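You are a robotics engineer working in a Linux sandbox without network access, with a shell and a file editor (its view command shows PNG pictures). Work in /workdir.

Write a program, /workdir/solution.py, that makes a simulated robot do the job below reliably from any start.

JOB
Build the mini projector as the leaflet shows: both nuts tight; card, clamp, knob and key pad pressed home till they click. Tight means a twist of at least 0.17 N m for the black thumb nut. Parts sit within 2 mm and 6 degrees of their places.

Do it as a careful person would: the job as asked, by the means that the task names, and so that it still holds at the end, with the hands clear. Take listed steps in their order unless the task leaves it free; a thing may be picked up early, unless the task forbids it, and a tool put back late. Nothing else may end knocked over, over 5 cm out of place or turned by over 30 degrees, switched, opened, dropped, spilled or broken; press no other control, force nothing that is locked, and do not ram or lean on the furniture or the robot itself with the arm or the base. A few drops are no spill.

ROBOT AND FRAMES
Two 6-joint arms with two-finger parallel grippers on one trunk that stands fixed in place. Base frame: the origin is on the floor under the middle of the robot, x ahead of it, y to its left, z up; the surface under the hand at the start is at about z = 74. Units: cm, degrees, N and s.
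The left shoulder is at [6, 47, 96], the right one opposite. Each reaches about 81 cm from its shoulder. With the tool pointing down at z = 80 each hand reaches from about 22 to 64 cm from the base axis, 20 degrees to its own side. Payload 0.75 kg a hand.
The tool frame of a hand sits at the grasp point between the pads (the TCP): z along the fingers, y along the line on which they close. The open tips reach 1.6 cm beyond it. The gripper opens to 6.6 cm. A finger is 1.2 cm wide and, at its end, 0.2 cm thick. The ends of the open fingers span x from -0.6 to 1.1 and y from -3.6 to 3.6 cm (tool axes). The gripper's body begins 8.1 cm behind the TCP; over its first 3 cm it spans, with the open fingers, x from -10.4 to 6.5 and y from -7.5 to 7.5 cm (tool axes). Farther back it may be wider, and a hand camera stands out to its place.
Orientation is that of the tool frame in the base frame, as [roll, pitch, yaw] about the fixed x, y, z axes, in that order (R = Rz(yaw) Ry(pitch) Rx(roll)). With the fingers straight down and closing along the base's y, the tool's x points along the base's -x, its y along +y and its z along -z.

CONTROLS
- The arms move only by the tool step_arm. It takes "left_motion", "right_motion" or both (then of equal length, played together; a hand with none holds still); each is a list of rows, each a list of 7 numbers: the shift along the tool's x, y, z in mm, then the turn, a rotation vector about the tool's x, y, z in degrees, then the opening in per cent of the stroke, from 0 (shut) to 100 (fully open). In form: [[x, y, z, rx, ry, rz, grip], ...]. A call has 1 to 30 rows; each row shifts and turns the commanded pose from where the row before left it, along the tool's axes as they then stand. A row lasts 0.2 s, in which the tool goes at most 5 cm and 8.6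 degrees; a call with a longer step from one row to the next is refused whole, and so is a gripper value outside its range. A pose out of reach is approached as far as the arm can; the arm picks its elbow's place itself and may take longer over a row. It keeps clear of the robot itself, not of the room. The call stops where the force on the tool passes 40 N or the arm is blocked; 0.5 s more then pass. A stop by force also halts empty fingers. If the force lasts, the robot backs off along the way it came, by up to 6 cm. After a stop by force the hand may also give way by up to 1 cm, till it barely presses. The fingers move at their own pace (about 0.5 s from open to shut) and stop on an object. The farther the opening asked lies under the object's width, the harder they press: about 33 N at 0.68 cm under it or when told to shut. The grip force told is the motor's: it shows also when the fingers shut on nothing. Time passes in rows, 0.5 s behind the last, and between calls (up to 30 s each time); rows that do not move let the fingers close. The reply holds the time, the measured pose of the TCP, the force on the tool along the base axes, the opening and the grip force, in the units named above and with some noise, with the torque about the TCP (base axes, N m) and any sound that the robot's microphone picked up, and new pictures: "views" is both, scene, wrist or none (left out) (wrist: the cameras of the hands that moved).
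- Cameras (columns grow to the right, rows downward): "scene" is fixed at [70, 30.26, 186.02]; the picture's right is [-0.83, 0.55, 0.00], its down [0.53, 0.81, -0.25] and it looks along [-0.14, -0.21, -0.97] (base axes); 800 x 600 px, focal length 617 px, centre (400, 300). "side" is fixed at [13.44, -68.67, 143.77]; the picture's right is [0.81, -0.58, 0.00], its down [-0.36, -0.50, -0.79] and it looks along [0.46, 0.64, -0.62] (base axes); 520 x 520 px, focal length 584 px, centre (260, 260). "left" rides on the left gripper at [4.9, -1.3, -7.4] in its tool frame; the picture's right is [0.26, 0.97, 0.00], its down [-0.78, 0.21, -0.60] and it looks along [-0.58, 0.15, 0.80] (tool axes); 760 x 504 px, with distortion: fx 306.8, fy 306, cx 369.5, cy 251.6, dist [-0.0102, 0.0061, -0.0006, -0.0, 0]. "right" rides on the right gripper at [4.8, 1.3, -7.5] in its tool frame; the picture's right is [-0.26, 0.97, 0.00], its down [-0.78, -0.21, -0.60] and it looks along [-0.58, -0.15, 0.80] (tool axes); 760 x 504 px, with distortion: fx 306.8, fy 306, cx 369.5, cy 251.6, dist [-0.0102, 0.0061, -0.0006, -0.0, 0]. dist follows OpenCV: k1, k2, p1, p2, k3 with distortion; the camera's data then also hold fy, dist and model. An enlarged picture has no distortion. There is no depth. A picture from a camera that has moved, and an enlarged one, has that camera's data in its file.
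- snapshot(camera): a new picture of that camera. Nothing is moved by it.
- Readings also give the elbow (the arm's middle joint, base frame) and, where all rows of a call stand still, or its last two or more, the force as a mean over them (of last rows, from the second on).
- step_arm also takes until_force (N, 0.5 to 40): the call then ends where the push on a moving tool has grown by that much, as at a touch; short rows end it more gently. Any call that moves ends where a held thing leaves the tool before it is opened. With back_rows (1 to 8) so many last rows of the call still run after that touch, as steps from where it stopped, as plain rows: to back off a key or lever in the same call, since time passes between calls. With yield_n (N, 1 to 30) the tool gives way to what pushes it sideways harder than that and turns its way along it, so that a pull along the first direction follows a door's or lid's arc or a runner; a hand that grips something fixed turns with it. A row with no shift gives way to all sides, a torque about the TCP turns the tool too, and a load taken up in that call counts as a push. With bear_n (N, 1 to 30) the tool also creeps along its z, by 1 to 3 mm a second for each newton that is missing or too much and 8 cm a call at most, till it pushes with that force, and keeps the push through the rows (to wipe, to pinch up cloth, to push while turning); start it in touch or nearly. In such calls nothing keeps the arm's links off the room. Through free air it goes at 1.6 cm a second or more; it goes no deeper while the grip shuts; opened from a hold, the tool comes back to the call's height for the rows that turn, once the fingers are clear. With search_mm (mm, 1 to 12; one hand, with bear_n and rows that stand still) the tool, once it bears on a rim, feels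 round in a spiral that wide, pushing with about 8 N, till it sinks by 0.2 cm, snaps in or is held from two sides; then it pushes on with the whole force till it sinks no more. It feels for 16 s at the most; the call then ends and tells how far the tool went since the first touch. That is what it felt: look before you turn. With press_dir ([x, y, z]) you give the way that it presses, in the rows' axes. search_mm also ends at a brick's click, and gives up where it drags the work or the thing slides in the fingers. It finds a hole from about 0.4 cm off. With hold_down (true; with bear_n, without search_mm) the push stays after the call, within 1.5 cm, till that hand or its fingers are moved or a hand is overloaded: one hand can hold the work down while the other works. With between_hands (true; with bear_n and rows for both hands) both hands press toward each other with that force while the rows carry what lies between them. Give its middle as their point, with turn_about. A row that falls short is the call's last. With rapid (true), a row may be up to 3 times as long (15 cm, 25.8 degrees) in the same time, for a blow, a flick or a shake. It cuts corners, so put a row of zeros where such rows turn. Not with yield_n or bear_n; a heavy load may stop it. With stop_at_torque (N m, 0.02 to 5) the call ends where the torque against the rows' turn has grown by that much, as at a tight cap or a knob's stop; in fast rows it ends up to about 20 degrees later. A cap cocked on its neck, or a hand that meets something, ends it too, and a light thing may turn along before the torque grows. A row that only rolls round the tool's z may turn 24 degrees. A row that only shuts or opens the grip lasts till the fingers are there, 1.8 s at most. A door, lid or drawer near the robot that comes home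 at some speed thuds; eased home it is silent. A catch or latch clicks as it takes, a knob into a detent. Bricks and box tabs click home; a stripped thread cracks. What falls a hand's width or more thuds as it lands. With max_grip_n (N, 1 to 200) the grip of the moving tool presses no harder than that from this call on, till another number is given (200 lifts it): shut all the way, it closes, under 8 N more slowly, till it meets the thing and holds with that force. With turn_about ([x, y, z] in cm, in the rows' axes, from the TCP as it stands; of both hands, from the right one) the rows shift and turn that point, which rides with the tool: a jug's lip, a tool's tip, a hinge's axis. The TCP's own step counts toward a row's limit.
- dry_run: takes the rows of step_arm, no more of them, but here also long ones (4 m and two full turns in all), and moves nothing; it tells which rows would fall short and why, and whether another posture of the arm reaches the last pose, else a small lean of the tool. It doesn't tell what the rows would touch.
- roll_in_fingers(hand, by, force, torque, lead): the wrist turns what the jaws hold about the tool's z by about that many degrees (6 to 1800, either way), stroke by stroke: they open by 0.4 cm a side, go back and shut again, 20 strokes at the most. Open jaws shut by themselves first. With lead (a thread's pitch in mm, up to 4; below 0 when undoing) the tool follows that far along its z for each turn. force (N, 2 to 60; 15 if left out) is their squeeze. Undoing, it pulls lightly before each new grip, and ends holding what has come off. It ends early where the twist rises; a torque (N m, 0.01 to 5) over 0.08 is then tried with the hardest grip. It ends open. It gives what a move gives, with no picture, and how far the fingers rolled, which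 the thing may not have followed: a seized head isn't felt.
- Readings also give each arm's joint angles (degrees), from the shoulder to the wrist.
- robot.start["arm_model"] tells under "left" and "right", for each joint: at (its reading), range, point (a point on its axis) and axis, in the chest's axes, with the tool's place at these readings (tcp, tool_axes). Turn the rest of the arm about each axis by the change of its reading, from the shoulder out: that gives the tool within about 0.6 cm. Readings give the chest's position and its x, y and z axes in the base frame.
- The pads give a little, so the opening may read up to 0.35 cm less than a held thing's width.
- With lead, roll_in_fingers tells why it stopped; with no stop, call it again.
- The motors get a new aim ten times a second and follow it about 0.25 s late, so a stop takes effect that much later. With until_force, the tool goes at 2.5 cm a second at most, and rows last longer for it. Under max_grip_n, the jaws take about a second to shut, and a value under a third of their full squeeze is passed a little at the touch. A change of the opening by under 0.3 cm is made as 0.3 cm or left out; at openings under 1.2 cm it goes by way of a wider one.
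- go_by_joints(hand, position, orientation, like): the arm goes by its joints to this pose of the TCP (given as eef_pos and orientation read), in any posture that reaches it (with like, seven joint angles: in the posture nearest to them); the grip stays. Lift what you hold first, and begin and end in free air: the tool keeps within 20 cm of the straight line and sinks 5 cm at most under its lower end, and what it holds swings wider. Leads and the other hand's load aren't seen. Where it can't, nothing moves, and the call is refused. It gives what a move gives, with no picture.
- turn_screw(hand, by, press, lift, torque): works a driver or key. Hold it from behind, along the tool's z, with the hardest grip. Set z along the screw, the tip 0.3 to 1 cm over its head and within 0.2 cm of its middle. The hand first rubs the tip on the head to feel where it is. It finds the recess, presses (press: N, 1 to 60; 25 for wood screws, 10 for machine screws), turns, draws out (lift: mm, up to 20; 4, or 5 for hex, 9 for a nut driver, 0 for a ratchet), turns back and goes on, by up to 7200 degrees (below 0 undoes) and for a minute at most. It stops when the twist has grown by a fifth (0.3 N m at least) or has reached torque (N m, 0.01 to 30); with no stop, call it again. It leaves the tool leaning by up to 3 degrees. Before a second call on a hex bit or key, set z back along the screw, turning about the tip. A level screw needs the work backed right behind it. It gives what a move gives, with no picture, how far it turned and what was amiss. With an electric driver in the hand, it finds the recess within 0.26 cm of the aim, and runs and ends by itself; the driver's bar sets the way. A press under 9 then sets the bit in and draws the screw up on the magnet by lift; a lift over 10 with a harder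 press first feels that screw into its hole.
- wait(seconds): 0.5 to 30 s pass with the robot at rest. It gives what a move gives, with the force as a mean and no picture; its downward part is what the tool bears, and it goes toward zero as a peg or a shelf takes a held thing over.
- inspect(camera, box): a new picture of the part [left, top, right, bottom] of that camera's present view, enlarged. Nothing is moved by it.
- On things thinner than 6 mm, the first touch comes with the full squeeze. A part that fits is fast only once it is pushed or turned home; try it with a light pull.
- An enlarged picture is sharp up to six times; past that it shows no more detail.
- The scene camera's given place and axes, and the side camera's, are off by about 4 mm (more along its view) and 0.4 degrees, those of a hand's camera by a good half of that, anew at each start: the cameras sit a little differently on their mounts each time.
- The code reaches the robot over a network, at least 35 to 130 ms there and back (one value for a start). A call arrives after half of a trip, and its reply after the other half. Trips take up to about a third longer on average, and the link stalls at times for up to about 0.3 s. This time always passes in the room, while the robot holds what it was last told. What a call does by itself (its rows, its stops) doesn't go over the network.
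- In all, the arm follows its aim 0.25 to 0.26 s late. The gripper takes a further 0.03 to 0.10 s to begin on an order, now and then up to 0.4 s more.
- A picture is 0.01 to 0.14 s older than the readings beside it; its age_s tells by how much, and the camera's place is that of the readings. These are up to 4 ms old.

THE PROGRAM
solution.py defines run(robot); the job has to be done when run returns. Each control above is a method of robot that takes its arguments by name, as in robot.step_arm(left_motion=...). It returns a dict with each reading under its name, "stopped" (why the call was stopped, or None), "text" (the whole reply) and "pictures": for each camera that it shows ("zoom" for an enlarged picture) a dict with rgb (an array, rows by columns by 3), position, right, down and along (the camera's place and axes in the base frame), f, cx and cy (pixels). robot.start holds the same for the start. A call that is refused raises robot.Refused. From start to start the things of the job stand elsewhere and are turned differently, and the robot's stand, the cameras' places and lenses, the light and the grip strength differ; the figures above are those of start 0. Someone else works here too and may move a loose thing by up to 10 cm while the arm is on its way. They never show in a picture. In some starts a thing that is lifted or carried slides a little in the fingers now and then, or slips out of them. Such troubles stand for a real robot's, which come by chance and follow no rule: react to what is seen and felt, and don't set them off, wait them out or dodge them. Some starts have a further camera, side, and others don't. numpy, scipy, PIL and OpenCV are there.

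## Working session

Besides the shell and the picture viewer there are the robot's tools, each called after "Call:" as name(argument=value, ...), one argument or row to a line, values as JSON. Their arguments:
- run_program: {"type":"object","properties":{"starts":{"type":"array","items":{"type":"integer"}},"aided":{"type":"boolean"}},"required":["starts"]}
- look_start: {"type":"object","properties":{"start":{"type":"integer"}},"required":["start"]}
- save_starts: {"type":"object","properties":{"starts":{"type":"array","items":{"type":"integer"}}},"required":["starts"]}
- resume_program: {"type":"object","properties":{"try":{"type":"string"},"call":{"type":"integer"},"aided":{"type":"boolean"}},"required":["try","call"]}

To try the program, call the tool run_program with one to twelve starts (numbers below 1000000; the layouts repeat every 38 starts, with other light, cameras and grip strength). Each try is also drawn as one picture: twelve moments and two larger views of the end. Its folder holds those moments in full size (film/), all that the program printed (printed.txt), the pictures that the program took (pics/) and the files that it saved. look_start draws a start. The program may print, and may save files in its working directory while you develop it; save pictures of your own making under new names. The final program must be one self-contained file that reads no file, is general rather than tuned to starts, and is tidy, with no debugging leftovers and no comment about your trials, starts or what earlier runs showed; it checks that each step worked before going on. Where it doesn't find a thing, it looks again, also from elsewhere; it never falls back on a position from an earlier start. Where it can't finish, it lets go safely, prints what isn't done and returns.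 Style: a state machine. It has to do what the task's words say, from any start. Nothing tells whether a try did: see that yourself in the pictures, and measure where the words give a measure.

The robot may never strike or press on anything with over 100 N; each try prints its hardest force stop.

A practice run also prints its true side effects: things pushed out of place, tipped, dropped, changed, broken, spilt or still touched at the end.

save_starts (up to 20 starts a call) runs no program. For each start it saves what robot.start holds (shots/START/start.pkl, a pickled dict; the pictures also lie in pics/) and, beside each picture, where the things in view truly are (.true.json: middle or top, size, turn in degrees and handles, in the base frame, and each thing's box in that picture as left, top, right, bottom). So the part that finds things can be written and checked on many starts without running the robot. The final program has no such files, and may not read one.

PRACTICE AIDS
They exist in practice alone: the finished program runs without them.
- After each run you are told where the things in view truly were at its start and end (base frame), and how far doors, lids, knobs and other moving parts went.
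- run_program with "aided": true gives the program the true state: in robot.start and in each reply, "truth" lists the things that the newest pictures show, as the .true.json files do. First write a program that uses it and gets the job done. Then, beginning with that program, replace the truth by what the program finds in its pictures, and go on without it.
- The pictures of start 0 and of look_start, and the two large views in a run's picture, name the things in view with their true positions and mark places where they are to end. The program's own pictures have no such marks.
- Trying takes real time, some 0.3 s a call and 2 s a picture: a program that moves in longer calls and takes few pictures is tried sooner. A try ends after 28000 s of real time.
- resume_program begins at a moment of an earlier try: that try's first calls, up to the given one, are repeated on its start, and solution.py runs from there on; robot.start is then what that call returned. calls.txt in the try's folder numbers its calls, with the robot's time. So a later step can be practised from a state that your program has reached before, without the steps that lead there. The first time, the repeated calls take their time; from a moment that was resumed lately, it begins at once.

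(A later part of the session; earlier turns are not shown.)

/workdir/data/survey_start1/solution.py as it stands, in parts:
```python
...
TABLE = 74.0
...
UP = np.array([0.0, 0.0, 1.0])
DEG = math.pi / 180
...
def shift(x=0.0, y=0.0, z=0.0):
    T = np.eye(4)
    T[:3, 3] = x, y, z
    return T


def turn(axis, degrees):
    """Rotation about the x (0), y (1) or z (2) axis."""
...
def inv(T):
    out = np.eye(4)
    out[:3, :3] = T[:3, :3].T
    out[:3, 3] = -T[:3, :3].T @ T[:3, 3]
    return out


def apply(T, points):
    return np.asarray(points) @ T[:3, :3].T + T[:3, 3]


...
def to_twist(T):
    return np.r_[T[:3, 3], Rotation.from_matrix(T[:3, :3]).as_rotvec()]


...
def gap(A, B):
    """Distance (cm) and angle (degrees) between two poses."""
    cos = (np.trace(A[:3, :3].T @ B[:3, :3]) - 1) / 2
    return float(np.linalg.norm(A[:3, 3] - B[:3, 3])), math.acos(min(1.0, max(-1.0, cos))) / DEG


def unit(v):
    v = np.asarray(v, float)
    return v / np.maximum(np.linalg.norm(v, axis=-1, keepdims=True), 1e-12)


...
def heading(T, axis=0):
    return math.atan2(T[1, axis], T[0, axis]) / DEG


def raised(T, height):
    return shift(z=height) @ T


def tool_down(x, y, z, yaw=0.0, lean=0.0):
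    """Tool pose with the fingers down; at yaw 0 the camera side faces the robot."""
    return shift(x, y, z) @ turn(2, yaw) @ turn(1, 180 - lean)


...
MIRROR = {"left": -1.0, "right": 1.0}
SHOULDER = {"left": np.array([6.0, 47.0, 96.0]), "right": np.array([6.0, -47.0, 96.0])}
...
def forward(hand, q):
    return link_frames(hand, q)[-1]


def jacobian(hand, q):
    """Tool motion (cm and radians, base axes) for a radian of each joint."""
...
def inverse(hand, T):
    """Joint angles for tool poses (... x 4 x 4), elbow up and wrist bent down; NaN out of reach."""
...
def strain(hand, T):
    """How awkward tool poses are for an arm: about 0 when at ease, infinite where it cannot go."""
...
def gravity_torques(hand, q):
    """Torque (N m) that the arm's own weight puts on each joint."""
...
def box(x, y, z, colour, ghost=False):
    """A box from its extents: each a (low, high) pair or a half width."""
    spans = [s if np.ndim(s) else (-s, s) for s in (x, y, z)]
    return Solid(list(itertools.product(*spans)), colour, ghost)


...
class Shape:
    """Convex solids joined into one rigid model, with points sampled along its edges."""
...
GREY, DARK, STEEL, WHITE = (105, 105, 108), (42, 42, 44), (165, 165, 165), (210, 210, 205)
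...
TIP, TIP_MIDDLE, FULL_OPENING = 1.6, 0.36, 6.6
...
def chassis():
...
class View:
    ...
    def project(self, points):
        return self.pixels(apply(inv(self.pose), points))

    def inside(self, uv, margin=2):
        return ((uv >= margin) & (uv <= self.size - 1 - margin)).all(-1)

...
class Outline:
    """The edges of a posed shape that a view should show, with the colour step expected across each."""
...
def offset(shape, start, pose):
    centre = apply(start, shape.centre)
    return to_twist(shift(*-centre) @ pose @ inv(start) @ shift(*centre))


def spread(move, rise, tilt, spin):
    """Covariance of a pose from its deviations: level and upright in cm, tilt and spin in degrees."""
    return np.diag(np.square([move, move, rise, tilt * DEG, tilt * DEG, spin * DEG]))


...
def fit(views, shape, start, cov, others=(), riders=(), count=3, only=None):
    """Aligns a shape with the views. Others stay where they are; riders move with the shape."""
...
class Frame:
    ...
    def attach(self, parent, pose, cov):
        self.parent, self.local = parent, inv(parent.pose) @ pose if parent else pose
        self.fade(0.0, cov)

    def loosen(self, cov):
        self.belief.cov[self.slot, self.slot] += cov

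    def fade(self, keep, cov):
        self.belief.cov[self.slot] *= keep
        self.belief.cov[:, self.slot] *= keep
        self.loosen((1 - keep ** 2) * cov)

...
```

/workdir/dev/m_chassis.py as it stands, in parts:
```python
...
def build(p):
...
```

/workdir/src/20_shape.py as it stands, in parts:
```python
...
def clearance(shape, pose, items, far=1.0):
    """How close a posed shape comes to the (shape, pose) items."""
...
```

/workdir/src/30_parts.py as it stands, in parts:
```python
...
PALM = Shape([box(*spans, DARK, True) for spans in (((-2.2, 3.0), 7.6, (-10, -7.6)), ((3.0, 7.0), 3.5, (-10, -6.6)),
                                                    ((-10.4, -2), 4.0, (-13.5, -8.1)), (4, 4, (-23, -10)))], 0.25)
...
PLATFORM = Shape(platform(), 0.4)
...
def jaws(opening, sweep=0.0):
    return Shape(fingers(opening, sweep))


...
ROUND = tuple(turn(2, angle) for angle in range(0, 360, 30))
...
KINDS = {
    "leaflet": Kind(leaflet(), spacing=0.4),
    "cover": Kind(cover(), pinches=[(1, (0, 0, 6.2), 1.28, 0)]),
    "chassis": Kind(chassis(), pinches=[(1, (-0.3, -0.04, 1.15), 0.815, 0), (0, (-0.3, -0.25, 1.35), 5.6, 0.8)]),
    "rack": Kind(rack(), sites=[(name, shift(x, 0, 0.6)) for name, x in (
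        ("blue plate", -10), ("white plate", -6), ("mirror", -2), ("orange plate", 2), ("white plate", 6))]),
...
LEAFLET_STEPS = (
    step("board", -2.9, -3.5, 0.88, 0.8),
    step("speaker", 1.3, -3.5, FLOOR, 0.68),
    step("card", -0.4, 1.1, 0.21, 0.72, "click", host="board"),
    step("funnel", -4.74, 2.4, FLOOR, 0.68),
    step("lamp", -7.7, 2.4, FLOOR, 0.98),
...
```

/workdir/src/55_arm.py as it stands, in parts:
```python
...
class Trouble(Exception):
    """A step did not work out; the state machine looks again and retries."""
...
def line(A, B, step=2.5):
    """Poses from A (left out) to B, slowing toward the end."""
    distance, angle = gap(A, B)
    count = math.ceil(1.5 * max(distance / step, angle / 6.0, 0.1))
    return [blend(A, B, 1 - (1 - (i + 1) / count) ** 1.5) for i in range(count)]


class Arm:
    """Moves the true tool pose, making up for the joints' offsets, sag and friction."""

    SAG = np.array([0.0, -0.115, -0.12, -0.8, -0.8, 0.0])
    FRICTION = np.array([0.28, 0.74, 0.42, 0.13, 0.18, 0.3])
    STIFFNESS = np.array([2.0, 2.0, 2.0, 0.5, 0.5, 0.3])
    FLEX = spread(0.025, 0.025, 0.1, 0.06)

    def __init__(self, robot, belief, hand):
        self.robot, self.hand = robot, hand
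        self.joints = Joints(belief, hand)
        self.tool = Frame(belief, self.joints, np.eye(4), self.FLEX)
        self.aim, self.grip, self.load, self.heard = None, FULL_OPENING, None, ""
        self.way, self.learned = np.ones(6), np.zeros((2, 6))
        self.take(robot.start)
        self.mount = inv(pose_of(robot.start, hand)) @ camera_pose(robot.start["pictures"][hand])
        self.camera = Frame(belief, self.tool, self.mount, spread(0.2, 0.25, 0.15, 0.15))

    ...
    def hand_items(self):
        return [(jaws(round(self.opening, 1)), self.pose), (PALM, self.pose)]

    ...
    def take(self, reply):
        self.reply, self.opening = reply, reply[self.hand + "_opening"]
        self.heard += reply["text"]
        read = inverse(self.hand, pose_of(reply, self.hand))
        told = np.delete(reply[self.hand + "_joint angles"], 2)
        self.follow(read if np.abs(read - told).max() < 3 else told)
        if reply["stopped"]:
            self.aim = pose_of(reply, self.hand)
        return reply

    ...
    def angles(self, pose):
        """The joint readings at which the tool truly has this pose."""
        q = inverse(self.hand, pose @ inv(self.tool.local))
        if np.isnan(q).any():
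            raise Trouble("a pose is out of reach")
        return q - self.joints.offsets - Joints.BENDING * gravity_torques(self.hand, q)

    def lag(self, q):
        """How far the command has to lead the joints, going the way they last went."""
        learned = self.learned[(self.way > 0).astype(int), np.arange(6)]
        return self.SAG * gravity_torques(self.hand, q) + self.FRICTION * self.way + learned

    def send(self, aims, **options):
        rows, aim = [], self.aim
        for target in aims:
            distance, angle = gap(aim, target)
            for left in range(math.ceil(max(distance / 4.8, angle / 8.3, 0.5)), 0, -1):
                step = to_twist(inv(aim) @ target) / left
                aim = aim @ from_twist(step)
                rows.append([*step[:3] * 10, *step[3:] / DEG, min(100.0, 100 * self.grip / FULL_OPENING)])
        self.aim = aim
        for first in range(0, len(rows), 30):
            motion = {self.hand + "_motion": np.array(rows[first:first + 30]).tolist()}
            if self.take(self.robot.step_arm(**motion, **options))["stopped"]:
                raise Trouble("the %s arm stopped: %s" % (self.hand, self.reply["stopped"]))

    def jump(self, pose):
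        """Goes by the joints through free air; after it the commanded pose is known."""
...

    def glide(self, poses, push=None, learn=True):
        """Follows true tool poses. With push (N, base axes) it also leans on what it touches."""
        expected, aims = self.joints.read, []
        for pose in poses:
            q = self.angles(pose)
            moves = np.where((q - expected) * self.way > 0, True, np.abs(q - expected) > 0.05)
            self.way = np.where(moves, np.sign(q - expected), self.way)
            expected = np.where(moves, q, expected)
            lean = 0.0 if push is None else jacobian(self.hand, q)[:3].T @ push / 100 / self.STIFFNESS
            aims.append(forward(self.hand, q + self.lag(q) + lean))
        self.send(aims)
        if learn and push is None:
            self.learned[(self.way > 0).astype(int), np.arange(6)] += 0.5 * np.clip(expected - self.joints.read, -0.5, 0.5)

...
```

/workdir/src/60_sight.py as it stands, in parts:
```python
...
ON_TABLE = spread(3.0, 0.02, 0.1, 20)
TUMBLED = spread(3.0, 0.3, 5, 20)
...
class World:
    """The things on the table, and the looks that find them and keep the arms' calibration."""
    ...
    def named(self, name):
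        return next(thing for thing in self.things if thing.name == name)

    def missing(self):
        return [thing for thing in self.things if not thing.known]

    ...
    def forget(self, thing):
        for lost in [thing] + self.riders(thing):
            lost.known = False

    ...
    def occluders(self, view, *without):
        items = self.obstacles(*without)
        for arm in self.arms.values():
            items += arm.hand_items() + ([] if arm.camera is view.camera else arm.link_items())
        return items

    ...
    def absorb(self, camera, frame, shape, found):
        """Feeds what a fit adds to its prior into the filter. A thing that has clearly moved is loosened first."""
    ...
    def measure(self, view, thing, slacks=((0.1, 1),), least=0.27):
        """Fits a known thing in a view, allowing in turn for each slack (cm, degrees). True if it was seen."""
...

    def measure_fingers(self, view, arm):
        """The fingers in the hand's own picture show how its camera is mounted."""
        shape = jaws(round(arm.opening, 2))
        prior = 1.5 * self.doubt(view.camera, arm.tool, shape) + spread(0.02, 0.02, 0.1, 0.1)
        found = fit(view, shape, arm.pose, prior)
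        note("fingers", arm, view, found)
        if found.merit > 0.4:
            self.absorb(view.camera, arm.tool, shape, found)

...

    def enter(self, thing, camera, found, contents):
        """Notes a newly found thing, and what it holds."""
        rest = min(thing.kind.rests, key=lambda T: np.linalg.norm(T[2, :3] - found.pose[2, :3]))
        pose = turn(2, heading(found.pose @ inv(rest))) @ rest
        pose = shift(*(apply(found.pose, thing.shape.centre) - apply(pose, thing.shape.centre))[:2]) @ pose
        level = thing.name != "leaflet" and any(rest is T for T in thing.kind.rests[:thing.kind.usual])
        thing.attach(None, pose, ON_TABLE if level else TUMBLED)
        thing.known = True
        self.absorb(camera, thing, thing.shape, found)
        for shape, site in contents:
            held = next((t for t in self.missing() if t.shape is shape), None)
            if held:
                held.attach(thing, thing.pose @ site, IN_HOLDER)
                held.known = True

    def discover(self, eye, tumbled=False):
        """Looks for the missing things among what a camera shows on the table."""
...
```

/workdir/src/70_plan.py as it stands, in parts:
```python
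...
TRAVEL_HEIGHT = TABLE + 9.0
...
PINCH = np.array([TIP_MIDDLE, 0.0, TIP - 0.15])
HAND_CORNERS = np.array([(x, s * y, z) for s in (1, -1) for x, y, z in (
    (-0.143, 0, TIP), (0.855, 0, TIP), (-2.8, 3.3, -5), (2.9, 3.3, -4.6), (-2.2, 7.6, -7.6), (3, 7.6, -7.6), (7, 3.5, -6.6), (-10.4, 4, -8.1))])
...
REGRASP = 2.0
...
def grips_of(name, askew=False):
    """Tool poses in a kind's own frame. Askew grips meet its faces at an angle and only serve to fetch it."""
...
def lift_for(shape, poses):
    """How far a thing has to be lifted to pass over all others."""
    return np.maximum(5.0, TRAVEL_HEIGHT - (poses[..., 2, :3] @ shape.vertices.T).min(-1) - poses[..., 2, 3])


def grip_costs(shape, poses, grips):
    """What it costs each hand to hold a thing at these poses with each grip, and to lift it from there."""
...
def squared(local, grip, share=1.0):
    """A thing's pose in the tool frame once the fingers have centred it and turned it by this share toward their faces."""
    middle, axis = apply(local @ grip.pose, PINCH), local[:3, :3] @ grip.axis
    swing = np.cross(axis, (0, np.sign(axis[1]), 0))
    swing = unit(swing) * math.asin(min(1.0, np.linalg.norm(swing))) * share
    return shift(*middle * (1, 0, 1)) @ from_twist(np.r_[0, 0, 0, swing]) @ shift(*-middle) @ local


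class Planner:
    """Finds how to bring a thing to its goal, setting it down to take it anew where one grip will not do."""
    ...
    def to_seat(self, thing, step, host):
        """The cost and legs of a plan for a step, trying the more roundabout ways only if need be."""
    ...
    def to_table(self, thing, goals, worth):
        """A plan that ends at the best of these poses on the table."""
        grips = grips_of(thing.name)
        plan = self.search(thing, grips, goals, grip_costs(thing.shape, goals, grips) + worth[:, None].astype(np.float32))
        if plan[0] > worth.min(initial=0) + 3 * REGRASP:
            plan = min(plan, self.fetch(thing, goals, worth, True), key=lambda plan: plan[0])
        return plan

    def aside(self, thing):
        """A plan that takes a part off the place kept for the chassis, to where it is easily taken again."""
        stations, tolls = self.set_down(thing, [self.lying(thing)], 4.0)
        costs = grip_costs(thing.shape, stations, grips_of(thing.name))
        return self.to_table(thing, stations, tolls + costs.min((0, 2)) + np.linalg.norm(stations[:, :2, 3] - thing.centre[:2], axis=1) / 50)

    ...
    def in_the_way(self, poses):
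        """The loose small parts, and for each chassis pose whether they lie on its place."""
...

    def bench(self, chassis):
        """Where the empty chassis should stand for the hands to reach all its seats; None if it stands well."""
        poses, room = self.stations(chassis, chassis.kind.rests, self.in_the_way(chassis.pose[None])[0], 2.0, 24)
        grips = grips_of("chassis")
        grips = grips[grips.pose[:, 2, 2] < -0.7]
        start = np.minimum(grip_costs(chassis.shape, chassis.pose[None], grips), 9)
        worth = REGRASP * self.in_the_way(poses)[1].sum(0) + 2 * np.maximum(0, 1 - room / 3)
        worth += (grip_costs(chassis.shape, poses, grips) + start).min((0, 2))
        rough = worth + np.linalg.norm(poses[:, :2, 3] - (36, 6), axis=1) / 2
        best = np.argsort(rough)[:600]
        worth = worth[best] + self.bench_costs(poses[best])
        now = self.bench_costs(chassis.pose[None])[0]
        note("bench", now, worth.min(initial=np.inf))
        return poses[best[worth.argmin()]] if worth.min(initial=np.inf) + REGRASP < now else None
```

```bash
cd /workdir; python - <<'E'
p='src/55_arm.py'; s=open(p).read()
s=s.replace("FRICTION = np.array([0.28, 0.74, 0.42, 0.13, 0.18, 0.3])","FRICTION = np.array([0.25, 0.68, 0.28, 0.1, 0.18, 0.25])")
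s=s.replace("STIFFNESS = np.array([2.0, 2.0, 2.0, 0.5, 0.5, 0.3])","STIFFNESS = np.array([2.0, 4.3, 2.1, 0.43, 1.0, 0.3])")
s=s.replace("        self.way, self.learned = np.ones(6), np.zeros((2, 6))\n","        self.way, self.calibrated, self.parked = np.ones(6), False, False\n")
s=s.replace("self.aim, self.grip, self.load, self.heard = None, FULL_OPENING, None, \"\"","self.aim, self.grip, self.heard = None, FULL_OPENING, \"\"")
a=s.index("    def lag(self"); b=s.index("    def send(")
s=s[:a]+s[b:]
s=s.replace('''        self.reply, self.opening = reply, reply[self.hand + "_opening"]
''','''        self.reply, self.opening = reply, reply[self.hand + "_opening"]
        self.force = np.array(reply.get(self.hand + "_mean force", reply[self.hand + "_contact_force"]))
''')
a=s.index("    def glide(")
s=s[:a]+'''    def glide(self, poses, push=None, learn=0.6):
        """Follows true tool poses. With push (N, base axes) it also leans on what it touches.
        What is left of the way is taken, by the share learn, as a drift of the commanded pose."""
        expected, aims = self.joints.read, []
        for pose in poses:
            q = self.angles(pose)
            moves = ((q - expected) * self.way > 0) | (np.abs(q - expected) > 0.06)
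            self.way = np.where(moves, np.sign(q - expected), self.way)
            expected = np.where(moves, q, expected)
            lean = 0.0
            if push is not None:
                torques = jacobian(self.hand, q)[:3].T @ push / 100
                self.way = np.where(np.abs(torques) > 0.3 * self.STIFFNESS * self.FRICTION, np.sign(torques), self.way)
                lean = torques / self.STIFFNESS
            command = q + self.SAG * gravity_torques(self.hand, q) + self.FRICTION * self.way + lean
            aims.append(forward(self.hand, command))
        self.parked = False
        self.send(aims)
        self.error = expected - self.joints.read
        if push is None:
            self.drift(learn)

    def drift(self, share):
        self.aim = forward(self.hand, inverse(self.hand, self.aim) - share * np.clip(self.error, -0.8, 0.8))

    def miss(self, pose, point=(0, 0, TIP)):
        """How far a point that rides on the tool is from where this tool pose would put it."""
        return apply(pose, point) - apply(self.pose, point)

    def move(self, pose, within=0.5, point=(0, 0, TIP), step=2.5):
        """A straight move, corrected until the point is this close to its aim."""
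        self.glide(line(self.pose, pose, step))
        for _ in range(7):
            note("servo", self, self.miss(pose, point), within)
            if np.linalg.norm(self.miss(pose, point) * [1, 1, 0.5]) < within:
                break
            self.glide([pose])
        return float(np.linalg.norm(self.miss(pose, point)))

    def set_grip(self, opening):
        self.grip = min(max(opening, 0.0), FULL_OPENING)
        self.send([self.aim] * 3)
'''
s=s.replace('''        self.aim = forward(self.hand, inverse(self.hand, self.aim) - share * np.clip(self.error, -0.8, 0.8))''','''        self.aim = forward(self.hand, self.command - share * np.clip(self.error, -0.8, 0.8))''')
s=s.replace('''            command = q + self.SAG''','''            self.command = q + self.SAG''').replace("forward(self.hand, command))","forward(self.hand, self.command))")
s=s.replace("        self.way, self.calibrated, self.parked = np.ones(6), False, False\n","        self.way, self.command, self.error = np.ones(6), np.zeros(6), np.zeros(6)\n        self.calibrated = self.parked = False\n")
open(p,'w').write(s)

p='src/60_sight.py'; s=open(p).read()
a=s.index("    def enter(self"); b=s.index("        for shape, site in contents:")
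s=s[:a]+'''    def lay(self, thing, pose):
        """Notes that a thing lies on the table, in the rest nearest to this pose."""
        twin, k = min(itertools.product(thing.kind.twins, range(len(thing.kind.rests))),
                      key=lambda pair: np.linalg.norm(thing.kind.rests[pair[1]][2, :3] - (pose @ pair[0])[2, :3]))
        level = turn(2, heading(pose @ twin @ inv(thing.kind.rests[k]))) @ thing.kind.rests[k] @ inv(twin)
        level = shift(*(apply(pose, thing.shape.centre) - apply(level, thing.shape.centre))[:2]) @ level
        thing.attach(None, level, ON_TABLE if k < thing.kind.usual and thing.name != "leaflet" else TUMBLED)
        thing.known = True

    def enter(self, thing, camera, found, contents):
        """Notes a newly found thing, and what it holds."""
        self.lay(thing, found.pose)
        self.absorb(camera, thing, thing.shape, found)
'''+s[b:]
s=s.replace('''    def measure_fingers(''','''    def turned_round(self, view, thing):
        """Whether a lopsided thing on the table fits the view better the other way round."""
        others, prior = self.occluders(view, thing), spread(0.25, 0.05, 0.5, 3)
        flipped = shift(*thing.centre) @ turn(2, 180) @ shift(*-thing.centre) @ thing.pose
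        as_is, other = (fit(view, thing.shape, pose, prior, others) for pose in (thing.pose, flipped))
        if other.merit > as_is.merit + 0.03:
            self.enter(thing, view.camera, other, [])
        return other.merit > as_is.merit + 0.03

    def measure_fingers(''')
open(p,'w').write(s)

p='src/70_plan.py'; s=open(p).read()
s=s.replace('''    def bench(self, chassis):''','''    def shut_in(self, thing, bench):
        """Whether a loose part could hardly be taken with the finished projector standing at the bench."""
        grips = grips_of(thing.name)
        costs = grip_costs(thing.shape, thing.pose[None], grips).min((0, 1))
        easy = [g for g in np.argsort(costs)[:12] if costs[g] < costs.min() + 1.5]
        projector = [(KINDS["cover"].shape, bench @ shift(z=1.2))]
        return bool(easy) and all(min(clearance(shape, thing.pose @ grips.pose[g], projector) for shape in (
            PALM, jaws(round(grips.span[g] + 0.1, 2), 0.7))) < 0.6 for g in easy)

    def bench(self, chassis):''')
s=s.replace('''Where the empty chassis should stand for the hands to reach all its seats; None if it stands well.''','''Where the empty chassis should stand for the hands to reach all its seats.''')
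s=s.replace("+ REGRASP < now else None","+ REGRASP < now else chassis.pose")
open(p,'w').write(s)
E
cat > src/80_job.py <<'E'


# ---------------------------------------------------------------- the job, as a state machine

IN_HAND = np.diag(np.square([0.12, 0.04, 0.12, 1.2 * DEG, 2.5 * DEG, 1.2 * DEG]))
SET_FREE = spread(0.12, 0.12, 2, 2)
NARROW, WIDE = ((0.05, 0.5), (0.5, 6)), ((0.15, 1.5), (0.9, 12))
MOST_TROUBLES = 40


class Job:
    """Each state is a method that returns the next one."""

    def __init__(self, robot):
        self.robot, self.world = robot, World(robot)
        self.planner, self.arms = Planner(self.world), self.world.arms
        self.chassis, self.bench = self.world.named("chassis"), None
        self.steps, self.troubles, self.cleared = list(LEAFLET_STEPS), 0, []
        self.arm = self.thing = self.leg = self.step = self.host = None

    def run(self):
        state = self.survey
        while state:
            note("state", self, state.__name__)
            try:
                state = state()
            except (Trouble, self.robot.Refused) as trouble:
                print("%s: %s" % (state.__name__, trouble))
                self.troubles += 1
                state = self.recover if self.troubles < MOST_TROUBLES else None
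        for step in self.steps:
            print("not done:", step.name)

    # -- moving about

    def carried(self, arm):
        return [thing for thing in self.world.things if thing.known and thing.parent is arm.tool]

    def travel(self, arm, pose):
        """Goes by the joints between two high poses, drawing the hand in and up as far as it takes to pass everything."""
        start, end = inverse(arm.hand, arm.pose), inverse(arm.hand, pose)
        if np.isnan([start, end]).any():
            raise Trouble("a pose is out of reach")
        load = self.carried(arm)
        parts = [(shape, inv(arm.pose) @ T) for shape, T in arm.hand_items()] + [(thing.shape, thing.local) for thing in load]
        obstacles, tucked = self.world.obstacles(*load), np.array([0, -5, 92, 0, 93, 0])

        def pose_at(t, tuck):
            q = start + t * (end - start)
            return forward(arm.hand, q + tuck * math.sin(math.pi * t) ** 0.7 * (tucked - q) * (0, 1, 1, 1, 1, 0))

        best = (-np.inf, 0)
        for tuck in (0, 0.15, 0.35, 0.65, 1):
            poses = [pose_at(t, tuck) for t in np.linspace(0, 1, 21)]
            distance, angle = np.sum([gap(*pair) for pair in zip(poses, poses[1:])], axis=0)
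            tests = np.linspace(0, 1, 3 + int(distance / 2 + angle / 20))[1:-1]
            room = min(clearance(shape, pose_at(t, tuck) @ T, obstacles, 0.8) for t in tests for shape, T in parts)
            best = max(best, (room, -tuck, max(distance / 3.5, angle / 7)))
            if room >= 0.8 or distance < 3:
                break
        count = 1 + int(1.3 * best[2])
        eased = np.linspace(0, 1, count + 1)[1:]
        arm.glide([pose_at(min(1.0, 0.35 * t + 0.65 * t * t * (3 - 2 * t)), -best[1]) for t in eased] + [pose])

    def rise(self, arm):
        """Lifts the hand, and what it holds, straight up to where it can travel."""
        lowest = min([apply(arm.pose, HAND_CORNERS)[:, 2].min()] + [apply(t.pose, t.shape.vertices)[:, 2].min() for t in self.carried(arm)])
        if lowest < TRAVEL_HEIGHT - 0.5:
            arm.glide(line(arm.pose, raised(arm.pose, TRAVEL_HEIGHT - lowest)))

    def park(self, arm):
        if not arm.parked:
            pose = tool_down(14, -72 * MIRROR[arm.hand], 106, -70 * MIRROR[arm.hand])
            if arm.aim is None:
                arm.jump(pose)
            else:
                self.rise(arm)
                self.travel(arm, pose)
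            arm.parked = True

    def take_over(self, hand):
        """Makes this hand the working one; the other gets out of its way."""
        for arm in self.arms.values():
            if arm.hand != hand:
                self.park(arm)
        self.arm = self.arms[hand]
        self.rise(self.arm)

    def viewpoint(self, arm, point, distance, swing=0.0):
        """A pose from which the hand's camera sees a place, turned by swing from facing away from the shoulder; or None."""
        bearing = math.atan2(*(point - SHOULDER[arm.hand])[1::-1]) / DEG
        for lean in (0, 15, 30):
            pose = turn(2, bearing) @ turn(1, -lean) @ turn(2, swing) @ turn(1, 180)
            sight = pose[:3, :3] @ unit([-0.3, 0, 1])
            pose[:3, 3] = point - distance * sight - pose[:3, :3] @ arm.mount[:3, 3]
            if strain(arm.hand, pose) < 2.5 and clearance(PALM, pose, self.world.obstacles(), 2.5) > 2:
                return pose
        return None

    def look(self, eye, thing, slacks=WIDE, radius=0.0):
        """Measures a thing, after the thing it sits in. Returns the picture if it showed the thing."""
        view = self.world.view(eye, thing.centre, max(radius, thing.shape.radius + 2))
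        if isinstance(thing.parent, Thing):
            self.world.measure(view, thing.parent, slacks)
        return view if self.world.measure(view, thing, slacks) else None

    # -- finding things

    def calibrate(self):
        """A hand looks at a large thing from several sides, which shows the errors of its joints and camera."""
        arm = self.arm
        large = [t for t in self.world.things if t.known and t.name in ("chassis", "cover", "rack")]
        arm.grip, arm.calibrated = FULL_OPENING, True
        target = min(large, key=lambda t: np.linalg.norm(t.centre - SHOULDER[arm.hand]) - 15 * (t is self.chassis), default=None)
        for swing, distance in ((-70, 27), (0, 29), (70, 24)) if target else ():
            pose = self.viewpoint(arm, target.centre, distance, swing)
            if pose is not None:
                self.travel(arm, pose)
                view = self.world.view(arm.hand)
                self.world.measure_fingers(view, arm)
                for thing in sorted(large, key=lambda t: t is not target):
                    if view.inside(view.project(thing.centre), 40) and np.linalg.norm(thing.centre - target.centre) < 30:
                        self.world.measure(view, thing, WIDE, 0.35)
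        return self.choose

    def survey(self):
        """Both arms stand aside and the scene camera looks the table over."""
        for arm in self.arms.values():
            self.park(arm)
        self.world.discover("scene")
        if self.needed():
            self.world.discover("scene", tumbled=True)
        return self.sweep if self.needed() else self.choose

    def needed(self):
        return [thing for thing in self.world.missing() if thing.kind.pinches]

    def sweep(self):
        """The hands look for what the scene camera could not see."""
        for x, y in ((24, 14), (24, -14), (25, 42), (25, -38), (45, 25), (45, -25), (62, 18), (62, -18), (60, 50), (58, -42)):
            self.take_over("left" if y > 0 else "right")
            if not self.arm.calibrated:
                self.calibrate()
            pose = self.viewpoint(self.arm, np.array([x + 4, y, TABLE]), 32, math.copysign(min(70, 4 * (55 - abs(y))), y) * (x < 30))
            if pose is not None:
                self.arm.grip = FULL_OPENING
                self.travel(self.arm, pose)
                self.world.discover(self.arm.hand, tumbled=self.troubles > 0)
            if not self.needed():
                return self.choose
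        raise Trouble("cannot find the " + ", ".join(thing.name for thing in self.needed()))

    # -- deciding

    def choose(self):
        """Picks the next errand: clearing the bench, setting the chassis there, or the leaflet's next step."""
        if not self.steps:
            return self.finish
        if self.needed():
            return self.survey
        self.step = self.host = None
        if self.bench is None:
            self.bench = self.planner.bench(self.chassis)
        legs = self.prepare() if len(self.steps) == len(LEAFLET_STEPS) else None
        if not legs:
            self.step = self.steps[0]
            self.host = self.world.named(self.step.host)
            (_, legs), self.thing = min(((self.planner.to_seat(thing, self.step, self.host), thing) for thing in self.world.things
                                         if thing.name == self.step.name and not thing.seated), key=lambda plan: plan[0][0])
        if not legs:
            raise Trouble("no way to take the " + self.thing.name)
        self.leg = legs[0]
        note("plan", self, legs)
        self.take_over(self.leg.hand)
        return self.approach if self.arm.calibrated else self.calibrate

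    def prepare(self):
        """The legs of the next carry that sets up the work place, if there is one."""
        loose, hits = self.planner.in_the_way(self.bench[None])
        moving = gap(self.chassis.pose, self.bench)[0] > 3 or gap(self.chassis.pose, self.bench)[1] > 12
        self.world.reserved = [(Shape([box(13, 10, (0, 7), GREY, True)], 5), self.bench)]
        try:
            for self.thing, hit in zip(loose, hits[:, 0]):
                if self.cleared.count(self.thing) < 2 and (hit and moving or self.planner.shut_in(self.thing, self.bench)):
                    legs = self.planner.aside(self.thing)[1]
                    if legs:
                        return legs
        finally:
            self.world.reserved = []
        self.thing = self.chassis
        if moving and not hits.any() and self.cleared.count(self.chassis) < 2:
            return self.planner.to_table(self.chassis, self.bench[None], np.zeros(1))[1]
        return None

    # -- taking

    def approach(self):
        """Goes to where the camera sees the part from close by, and checks that the plan still holds."""
        arm, thing, grip = self.arm, self.thing, self.leg.grip
        arm.grip = min(FULL_OPENING, grip.span + 0.1 + self.leg.spare)
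        pose = thing.pose @ grip.pose @ shift(z=-7.5)
        pose = raised(pose, max(0.0, TRAVEL_HEIGHT - apply(pose, HAND_CORNERS)[:, 2].min()))
        if strain(arm.hand, pose) > 20 or clearance(PALM, pose, self.world.obstacles()) < 0.8:
            pose = raised(thing.pose @ grip.pose, lift_for(thing.shape, thing.pose))
        self.travel(arm, pose)
        before = thing.pose
        view = self.look(arm.hand, thing)
        if not view:
            self.world.forget(thing.parent if isinstance(thing.parent, Thing) and thing.parent.kind.sites else thing)
            self.world.discover(arm.hand)
            raise Trouble("the %s is not where it was" % thing.name)
        distance, angle = gap(before, thing.pose)
        flipped = not thing.parent and thing.kind.twins[-1][0, 0] > -0.5 and thing.kind.twins is not ROUND and self.world.turned_round(view, thing)
        return self.choose if flipped or distance > 2 or angle > 10 else self.grasp

    def grasp(self):
        arm, thing, grip = self.arm, self.thing, self.leg.grip
        pose = thing.pose @ grip.pose
        clear = apply(thing.pose, thing.shape.vertices)[:, 2].max() - apply(pose, PINCH)[2] + 0.8
        above = raised(pose, min(lift_for(thing.shape, thing.pose), arm.pose[2, 3] - pose[2, 3]))
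        arm.glide(line(arm.pose, above) * (gap(arm.pose, above)[0] > 1.5) + line(above, raised(pose, clear)))
        if np.linalg.norm(arm.miss(raised(pose, clear))[:2]) > 0.15:
            arm.move(raised(pose, clear), 0.15)
        if arm.move(pose, 0.12, step=0.8) > 0.45:
            raise Trouble("the fingers do not get down to the " + thing.name)
        arm.set_grip(grip.width - 0.9)
        note("grip", self)
        if not max(grip.width - 0.45, 0.15) < arm.opening < grip.span + 0.25:
            raise Trouble("the fingers did not close on the " + thing.name)
        turned = np.clip((grip.span - arm.opening - 0.1) / (grip.span - grip.width), 0, 1) if grip.span > grip.width else 1.0
        thing.attach(arm.tool, arm.pose @ squared(inv(arm.pose) @ thing.pose, grip, turned), IN_HAND * (9 if grip.span > grip.width else 1))
        return self.lift

    def lift(self):
        arm, thing = self.arm, self.thing
        overhang = PLATFORM.high[0] + 1 - apply(thing.pose, thing.shape.vertices)[:, 0].min()
        first = shift(max(0.0, overhang), 0, 1.5) @ arm.pose
        arm.glide(line(arm.pose, first, 0.8))
        self.rise(arm)
        if self.leg.grip.span > self.leg.grip.width or thing.kind.large:
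            self.check_hold(self.world.view(arm.hand, thing.centre, thing.shape.radius + 2))
        return self.carry

    def check_hold(self, view):
        if self.arm.opening < max(self.leg.grip.width - 0.55, 0.12):
            raise Trouble("the %s has left the fingers" % self.thing.name)
        if not self.world.measure(view, self.thing, NARROW + ((0.7, 20),), 0.2):
            raise Trouble("the %s does not show in the fingers" % self.thing.name)

    # -- placing

    def goal(self):
        """The tool pose that would put the held part in its place."""
        goal = self.leg.goal
        if self.seating:
            goal = min((self.host.pose @ self.step.seat @ twin for twin in self.thing.kind.twins), key=lambda T: gap(T, goal)[1])
        return goal @ inv(self.thing.local)

    @property
    def seating(self):
        return self.step is not None and self.leg.final

    def sight(self):
        """One picture for both the held part and the place it goes to."""
        arm, thing = self.arm, self.thing
        view = self.world.view(arm.hand, thing.centre, 12 if thing.kind.large else 6.5)
        self.check_hold(view)
        if self.seating:
            for host in [self.chassis] + [self.host] * (self.host is not self.chassis):
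                seen = self.world.measure(view, host, NARROW if host is self.chassis else NARROW[:1])
            if not seen:
                raise Trouble("the %s is not where it was" % self.host.name)

    def carry(self):
        arm, thing = self.arm, self.thing
        self.travel(arm, raised(self.goal(), lift_for(thing.shape, self.leg.goal)))
        self.sight()
        return self.insert if self.seating else self.set_down

    def descend(self, goal, pace, touch):
        """Lowers the held part toward a tool pose until it bears with this force; returns the height that is left."""
        arm, foot = self.arm, apply(self.thing.local, (0, 0, 0))
        aimed = height = -arm.miss(goal, foot)[2]
        calm = arm.force[2]
        while aimed > -0.6:
            aimed -= pace if aimed > 0.15 else 0.15
            arm.glide([raised(goal, aimed)] * 2, learn=0)
            height = -arm.miss(goal, foot)[2]
            note("descend", self, aimed, height, arm.miss(goal, foot), calm)
            if arm.force[2] - calm > touch or height - aimed > 0.4:
                break
            if abs(height - aimed) < 0.15 and arm.force[2] - calm < 2:
                arm.drift(0.5)
        return height

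    def set_down(self):
        goal = self.goal()
        self.arm.move(raised(goal, 0.6), 0.3)
        self.descend(goal, 0.3, 3)
        return self.release

    def insert(self):
        """Lines the part up just over its seat and lowers it; where it stands on a rim, lifts it and tries again."""
        arm, depth = self.arm, self.step.depth
        for attempt in range(6):
            foot = apply(self.thing.local, (0, 0, 0))
            arm.move(raised(self.goal(), depth + 0.45), 0.15, foot)
            self.sight()
            goal = self.goal()
            goal = shift(*(0.09 * np.array([math.cos(2.1 * attempt), math.sin(2.1 * attempt)]) * (attempt > 1))) @ goal
            arm.move(raised(goal, depth + 0.3), 0.06, foot)
            height = self.descend(goal, 0.25, 5)
            if self.step.finish == "screw":
                return self.screw
            if height < depth - 0.25:
                return self.press if self.step.finish or height > 0.1 else self.release
        raise Trouble("the %s does not enter its seat" % self.thing.name)

    def press(self):
        """Pushes the part home through the grip, harder and harder until it clicks or is down."""
        arm, goal = self.arm, self.goal()
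        arm.heard = ""
        goal = shift(*-arm.miss(goal)[:2]) @ goal
        for force in (8, 14, 20, 26, 31) if self.step.finish else (6, 12):
            arm.glide([goal] * 3, push=-force * UP)
            note("press", self, force, arm.miss(goal))
            if "click" in arm.heard or arm.force[2] > 32 or (not self.step.finish and arm.miss(goal)[2] > -0.08):
                break
        arm.glide([arm.pose] * 2, push=0 * UP)
        return self.release

    def screw(self):
        arm = self.arm
        for _ in range(4):
            reply = arm.take(self.robot.roll_in_fingers(hand=arm.hand, by=1800, force=20, torque=0.25, lead=1.0))
            note("roll", self, reply)
            if "tight" in reply["text"] or "twist" in reply["text"]:
                break
        arm.aim = forward(arm.hand, arm.joints.read + arm.SAG * gravity_torques(arm.hand, arm.joints.read))
        return self.release

    def release(self):
        arm, thing = self.arm, self.thing
        if self.seating:
            thing.attach(self.host, self.goal() @ thing.local if self.step.finish == "screw" else thing.pose, SET_FREE)
            self.chassis.loosen(spread(0.05, 0.003, 0.02, 0.3))
        else:
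            self.world.lay(thing, thing.pose)
            thing.fade(0.0, spread(0.4, 0.02, 0.1, 3))
            self.cleared.append(thing)
        arm.set_grip(self.leg.grip.span + (0.5 if self.seating else 1.0))
        arm.glide(line(arm.pose, raised(arm.pose, max(5.0, TRAVEL_HEIGHT - apply(arm.pose, HAND_CORNERS)[:, 2].min())), 1.5))
        return self.verify if self.seating else self.choose

    def verify(self):
        """Looks whether the part sits in its place."""
        thing = self.thing
        if not self.look(self.arm.hand, thing, NARROW + ((0.7, 20),), 6.5):
            self.world.forget(thing)
            raise Trouble("the %s does not show in its seat" % thing.name)
        seat = min((self.host.pose @ self.step.seat @ twin for twin in thing.kind.twins), key=lambda T: gap(T, thing.pose)[1])
        error = offset(thing.shape, seat, thing.pose)
        note("verify", self, error)
        if np.linalg.norm(error[:3]) > 0.25 or np.linalg.norm(error[3:5]) > 5 * DEG:
            raise Trouble("the %s does not sit right" % thing.name)
        thing.attach(self.host, seat, spread(0.025, 0.01, 0.2, 0.3))
        thing.seated = True
        self.steps.pop(0)
        return self.choose

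    def recover(self):
        """Lets go of what cannot be placed and gets the hand clear."""
        arm = self.arm
        if arm:
            self.planner.shunned += [(self.thing, arm.hand, self.leg.grip.pose)] if self.leg else []
            for thing in self.carried(arm):
                self.world.forget(thing)
                thing.attach(None, thing.pose, TUMBLED)
            arm.set_grip(arm.opening + 0.8)
            self.rise(arm)
        return self.choose

    def finish(self):
        for arm in self.arms.values():
            self.park(arm)
        print("the projector is built")


def run(robot):
    Job(robot).run()
E
cat > dev/notes.py <<'E'


import pickle, time as _t
_N = [0]; _J = [None]; _SERVO = []; _T0 = _t.process_time()
def _f(v, n=2): return '[' + ' '.join('%.*f' % (n, x) for x in np.ravel(v)) + ']'
def _shot(tag, view, shape, pose):
    _N[0] += 1
    im = (255 * (view.rgb / 255.) ** 0.7).astype(np.uint8); w = _J[0].world
    others = [(s, T) for s, T in w.occluders(view) if s is not shape or gap(T, pose)[0] > 1.5]
    for u in Outline(view, shape, pose, others, 900).uv: cv2.circle(im, (int(round(u[0])), int(round(u[1]))), 1, (255, 0, 0), -1)
    cv2.putText(im, '%d %s' % (_N[0], tag), (5, 22), 0, 0.8, (255, 255, 0), 2)
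    cv2.imwrite('o%03d.jpg' % _N[0], im[..., ::-1]); return _N[0]
def note(kind, *a):
    if kind != 'servo' and _SERVO: print('   servo', ' '.join(_SERVO)); _SERVO.clear()
    if kind == 'state':
        _J[0] = a[0]; print('%s t=%.0f cpu=%.0f' % (a[1].upper(), max(x.reply['clock'] for x in a[0].arms.values()), _t.process_time() - _T0), flush=True)
        if a[0].troubles > globals().get('DEV_TROUBLES', 99): raise SystemExit
    elif kind == 'measure':
        t, v, F = a; d = offset(t.shape, t.pose, F.pose)
        print('   see #%d %s %.2f d=%s %s' % (_shot('%s %.2f' % (t.name, F.merit), v, t.shape, F.pose), t.name, F.merit, _f(d[:3]), _f(d[3:] / DEG, 1)))
    elif kind == 'fingers': print('   fingers %.2f' % a[2].merit, _f(to_twist(inv(a[0].pose) @ a[2].pose)[:3]))
    elif kind == 'enter': print('   enter %s %.2f' % (a[0], a[3]), _f(a[2].pose[:2, 3], 1), round(heading(a[2].pose)))
    elif kind == 'bench': print('   bench %.1f -> %.1f' % a)
    elif kind == 'servo': _SERVO.append(_f(a[1] * 10, 1))
    elif kind == 'plan':
        print('   plan', a[0].thing.name, ' + '.join('%s w%.1f%s lean%.0f->(%.0f,%.0f)%.0f' % (l.hand, l.grip.width, '~' if l.grip.span > l.grip.width else '', math.acos(min(1, -(a[0].thing.pose @ l.grip.pose)[2, 2])) / DEG, *l.goal[:2, 3], math.acos(min(1, -(l.goal @ l.grip.pose)[2, 2])) / DEG) for l in a[1]), 'offs', _f(a[0].arms[a[1][0].hand].joints.offsets, 1))
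    elif kind == 'grip': print('   grip %.2f of %.2f f=%s' % (a[0].arm.opening, a[0].leg.grip.width, a[0].arm.reply[a[0].arm.hand + '_gripper_force']))
    elif kind == 'descend': print('   down aim %.2f h %.2f xy%s F%s calm %.1f' % (a[1], a[2], _f(a[3][:2] * 10, 1), _f(a[0].arm.force, 0), a[4]))
    elif kind == 'press': print('   press %d miss%s F%s %s' % (a[1], _f(a[2] * 10, 1), _f(a[0].arm.force, 0), 'CLICK' if 'click' in a[0].arm.heard else ''))
    elif kind == 'roll': print('   roll', a[1]['text'][:600].replace('\n', ' | '), a[1]['stopped'])
    elif kind == 'verify': print('   VERIFY %s %s %s' % (a[0].thing.name, _f(a[1][:3] * 10, 1), _f(a[1][3:] / DEG, 1)))
_run = run
def run(robot):
    try: _run(robot)
    except SystemExit: print('dev stop')
E
cat > build.sh <<'E'
#!/bin/bash
# build.sh            -> final solution (note(...) lines stripped)
# build.sh dev [code] -> with dev notes (and an extra line of code)
cd /workdir
if [ "$1" = dev ]; then cat src/[1-9]*.py dev/notes.py > solution.py; echo "$2" >> solution.py
else cat src/[1-9]*.py | grep -v '^\s*note(' > solution.py; fi
python -c "import ast;ast.parse(open('solution.py').read())" && wc -l solution.py
E
./build.sh dev "DEV_TROUBLES=1"; python -m pyflakes solution.py 2>/dev/null | head
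```

```text
2042 solution.py
```

Call:
run_program(
  starts=[3],
  aided=true,
)

```text
start 3: the program ran to its end; ended at 209 s after 166 calls; force stops 0; side effects: pj card is still touched; picture: runs/015_start3/film.png
truly, at the start (base frame, cm): projector chassis middle [40.0, 13.0, 77.5], turned -90.0 degrees; finned lamp block middle [30.2, 39.0, 76.2], turned 110.0 degrees; reflector funnel middle [51.9, 22.8, 76.2], turned -88.0 degrees; grooved lens plate middle [47.2, 46.4, 76.8], turned -90.0 degrees; orange heat filter middle [47.1, 38.4, 76.8], turned -90.0 degrees; blue picture panel middle [47.2, 50.4, 76.8], turned -90.0 degrees; grooved lens plate middle [47.1, 34.4, 76.8], turned -90.0 degrees; green framed mirror middle [47.1, 42.4, 76.8], turned -90.0 degrees; cooling fan middle [55.9, 45.1, 76.0], turned -89.0 degrees; green main board middle [31.3, 30.4, 75.0], turned 98.0 degrees; speaker middle [28.3, 18.0, 75.1], turned -9.0 degrees; projector lens middle [52.9, 12.0, 75.8], turned -76.0 degrees; white projector cover middle [47.3, -21.4, 77.4], turned 151.0 degrees; red driver card middle [24.7, 30.6, 75.8], turned -110.0 degrees; yellow lens clamp middle [25.0, 9.2, 74.6], turned -76.0 degrees; black thumb nut middle [50.9, -2.2, 74.6], turned -64.0 degrees
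truly, at the end (base frame, cm): projector chassis middle [34.2, 5.9, 77.5], turned -165.0 degrees; finned lamp block middle [30.2, 39.0, 76.2], turned 110.0 degrees; reflector funnel middle [51.9, 22.8, 76.2], turned -88.0 degrees; grooved lens plate middle [47.2, 46.4, 76.8], turned -90.0 degrees; orange heat filter middle [47.1, 38.4, 76.8], turned -90.0 degrees; blue picture panel middle [47.2, 50.4, 76.8], turned -90.0 degrees; grooved lens plate middle [47.1, 34.4, 76.8], turned -90.0 degrees; green framed mirror middle [47.1, 42.4, 76.8], turned -90.0 degrees; cooling fan middle [55.9, 45.1, 76.0], turned -89.0 degrees; green main board middle [37.5, 8.0, 84.3], turned 18.0 degrees; speaker middle [32.1, 9.0, 75.9], turned 15.0 degrees; projector lens middle [52.9, 12.0, 75.8], turned -76.0 degrees; white projector cover middle [47.3, -21.4, 77.4], turned 151.0 degrees; red driver card middle [36.7, 9.0, 84.7], turned 16.0 degrees; yellow lens clamp middle [28.5, 23.8, 74.6], turned -31.0 degrees; black thumb nut middle [50.9, -2.2, 74.6], turned -64.0 degrees
xy[-0.3 0.1] F[-0 -1 1] calm 0.3
   down aim 0.04 h 0.06 xy[-0.0 -0.2] F[-0 -1 2] calm 0.3
   down aim -0.11 h 0.05 xy[-0.1 -0.1] F[-1 1 6] calm 0.3
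RELEASE t=144 cpu=17
VERIFY t=148 cpu=17
   see #24 chassis 0.53 d=[-0.01 -0.01 0.03] [0.1 0.1 -0.0]
   see #25 speaker 0.53 d=[-0.11 0.05 0.18] [0.8 4.8 -0.1]
   VERIFY speaker [-0.7 0.3 1.0] [0.7 3.7 -0.1]
CHOOSE t=148 cpu=17
   plan card left w2.2 lean12->(37,9)12 offs [-1.0 0.5 -0.4 1.8 1.8 -2.4]
APPROACH t=148 cpu=17
   see #26 stand 0.74 d=[-0.10 -0.01 -0.14] [-0.1 0.2 -0.0]
   see #27 card 0.59 d=[-0.00 -0.06 0.16] [-0.4 -0.1 0.4]
GRASP t=151 cpu=18
   servo [0.2 -0.4 0.2]
   grip 2.08 of 2.20 f=32.2
LIFT t=156 cpu=18
CARRY t=159 cpu=18
   see #28 card 0.44 d=[0.00 0.02 -0.27] [-1.7 -1.2 -0.3]
   see #29 chassis 0.42 d=[-0.02 0.07 0.00] [-0.1 -0.0 0.1]
   see #30 board 0.45 d=[0.03 -0.02 0.02] [-0.3 -0.3 -0.2]
INSERT t=162 cpu=18
   servo [-0.9 3.7 -3.4] [1.3 -1.1 0.9] [0.5 1.1 0.4]
   see #31 card 0.39 d=[0.09 -0.04 -0.16] [-0.4 -0.3 -0.1]
   see #32 chassis 0.46 d=[-0.01 0.00 -0.00] [0.0 0.1 -0.0]
   see #33 board 0.44 d=[0.03 -0.02 -0.04] [-0.5 -0.5 0.0]
   servo [-1.0 1.4 -0.3] [0.7 -0.5 1.3] [1.1 -1.0 1.0] [-1.7 2.2 -1.1] [-0.2 0.5 -2.2] [1.1 -1.3 1.2] [1.6 -1.6 -0.3]
   down aim 0.78 h 0.66 xy[0.3 0.5] F[0 -1 1] calm 1.3
   down aim 0.53 h 0.59 xy[0.4 0.3] F[-1 2 1] calm 1.3
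   down aim 0.28 h 0.43 xy[0.0 0.9] F[0 -1 6] calm 1.3
   down aim 0.03 h 0.34 xy[-0.1 1.0] F[-1 1 7] calm 1.3
PRESS t=175 cpu=18
   press 8 miss[0.1 -0.8 1.0] F[1 -1 12] 
   press 14 miss[0.1 -0.7 1.1] F[3 -3 19] 
   press 20 miss[0.1 -0.6 1.2] F[4 -3 26] 
   press 26 miss[0.3 -1.1 2.9] F[6 -5 32] 
RELEASE t=181 cpu=18
VERIFY t=184 cpu=18
   see #34 board 0.38 d=[-0.04 -0.05 -0.10] [-0.6 -0.4 0.1]
   see #35 card 0.29 d=[-0.14 0.16 0.18] [-1.0 -1.9 -0.3]
   VERIFY card [-1.6 1.7 -2.1] [-1.7 -1.7 -0.0]
verify: the card does not sit right
RECOVER t=184 cpu=19
CHOOSE t=186 cpu=19
   plan card left w2.2 lean2->(36,9)0 offs [-0.9 0.5 -0.4 1.7 1.8 -2.2]
APPROACH t=186 cpu=19
   see #36 board 0.45 d=[-0.04 0.03 -0.02] [0.6 -0.2 0.2]
   see #37 card 0.30 d=[0.34 -0.22 0.36] [-1.1 -8.2 -2.1]
GRASP t=194 cpu=19
   servo [0.5 -0.5 0.8]
   grip 2.14 of 2.20 f=28.2
LIFT t=199 cpu=19
CARRY t=201 cpu=19
   see #38 card 0.41 d=[-0.00 0.03 0.17] [-7.1 -6.3 0.2]
   see #39 chassis 0.39 d=[0.04 0.03 0.02] [0.2 0.1 -0.1]
   see #40 board 0.01 d=[0.03 -0.06 0.02] [-0.0 -0.1 -0.1]
carry: the board is not where it was
RECOVER t=209 cpu=20
dev stop
```

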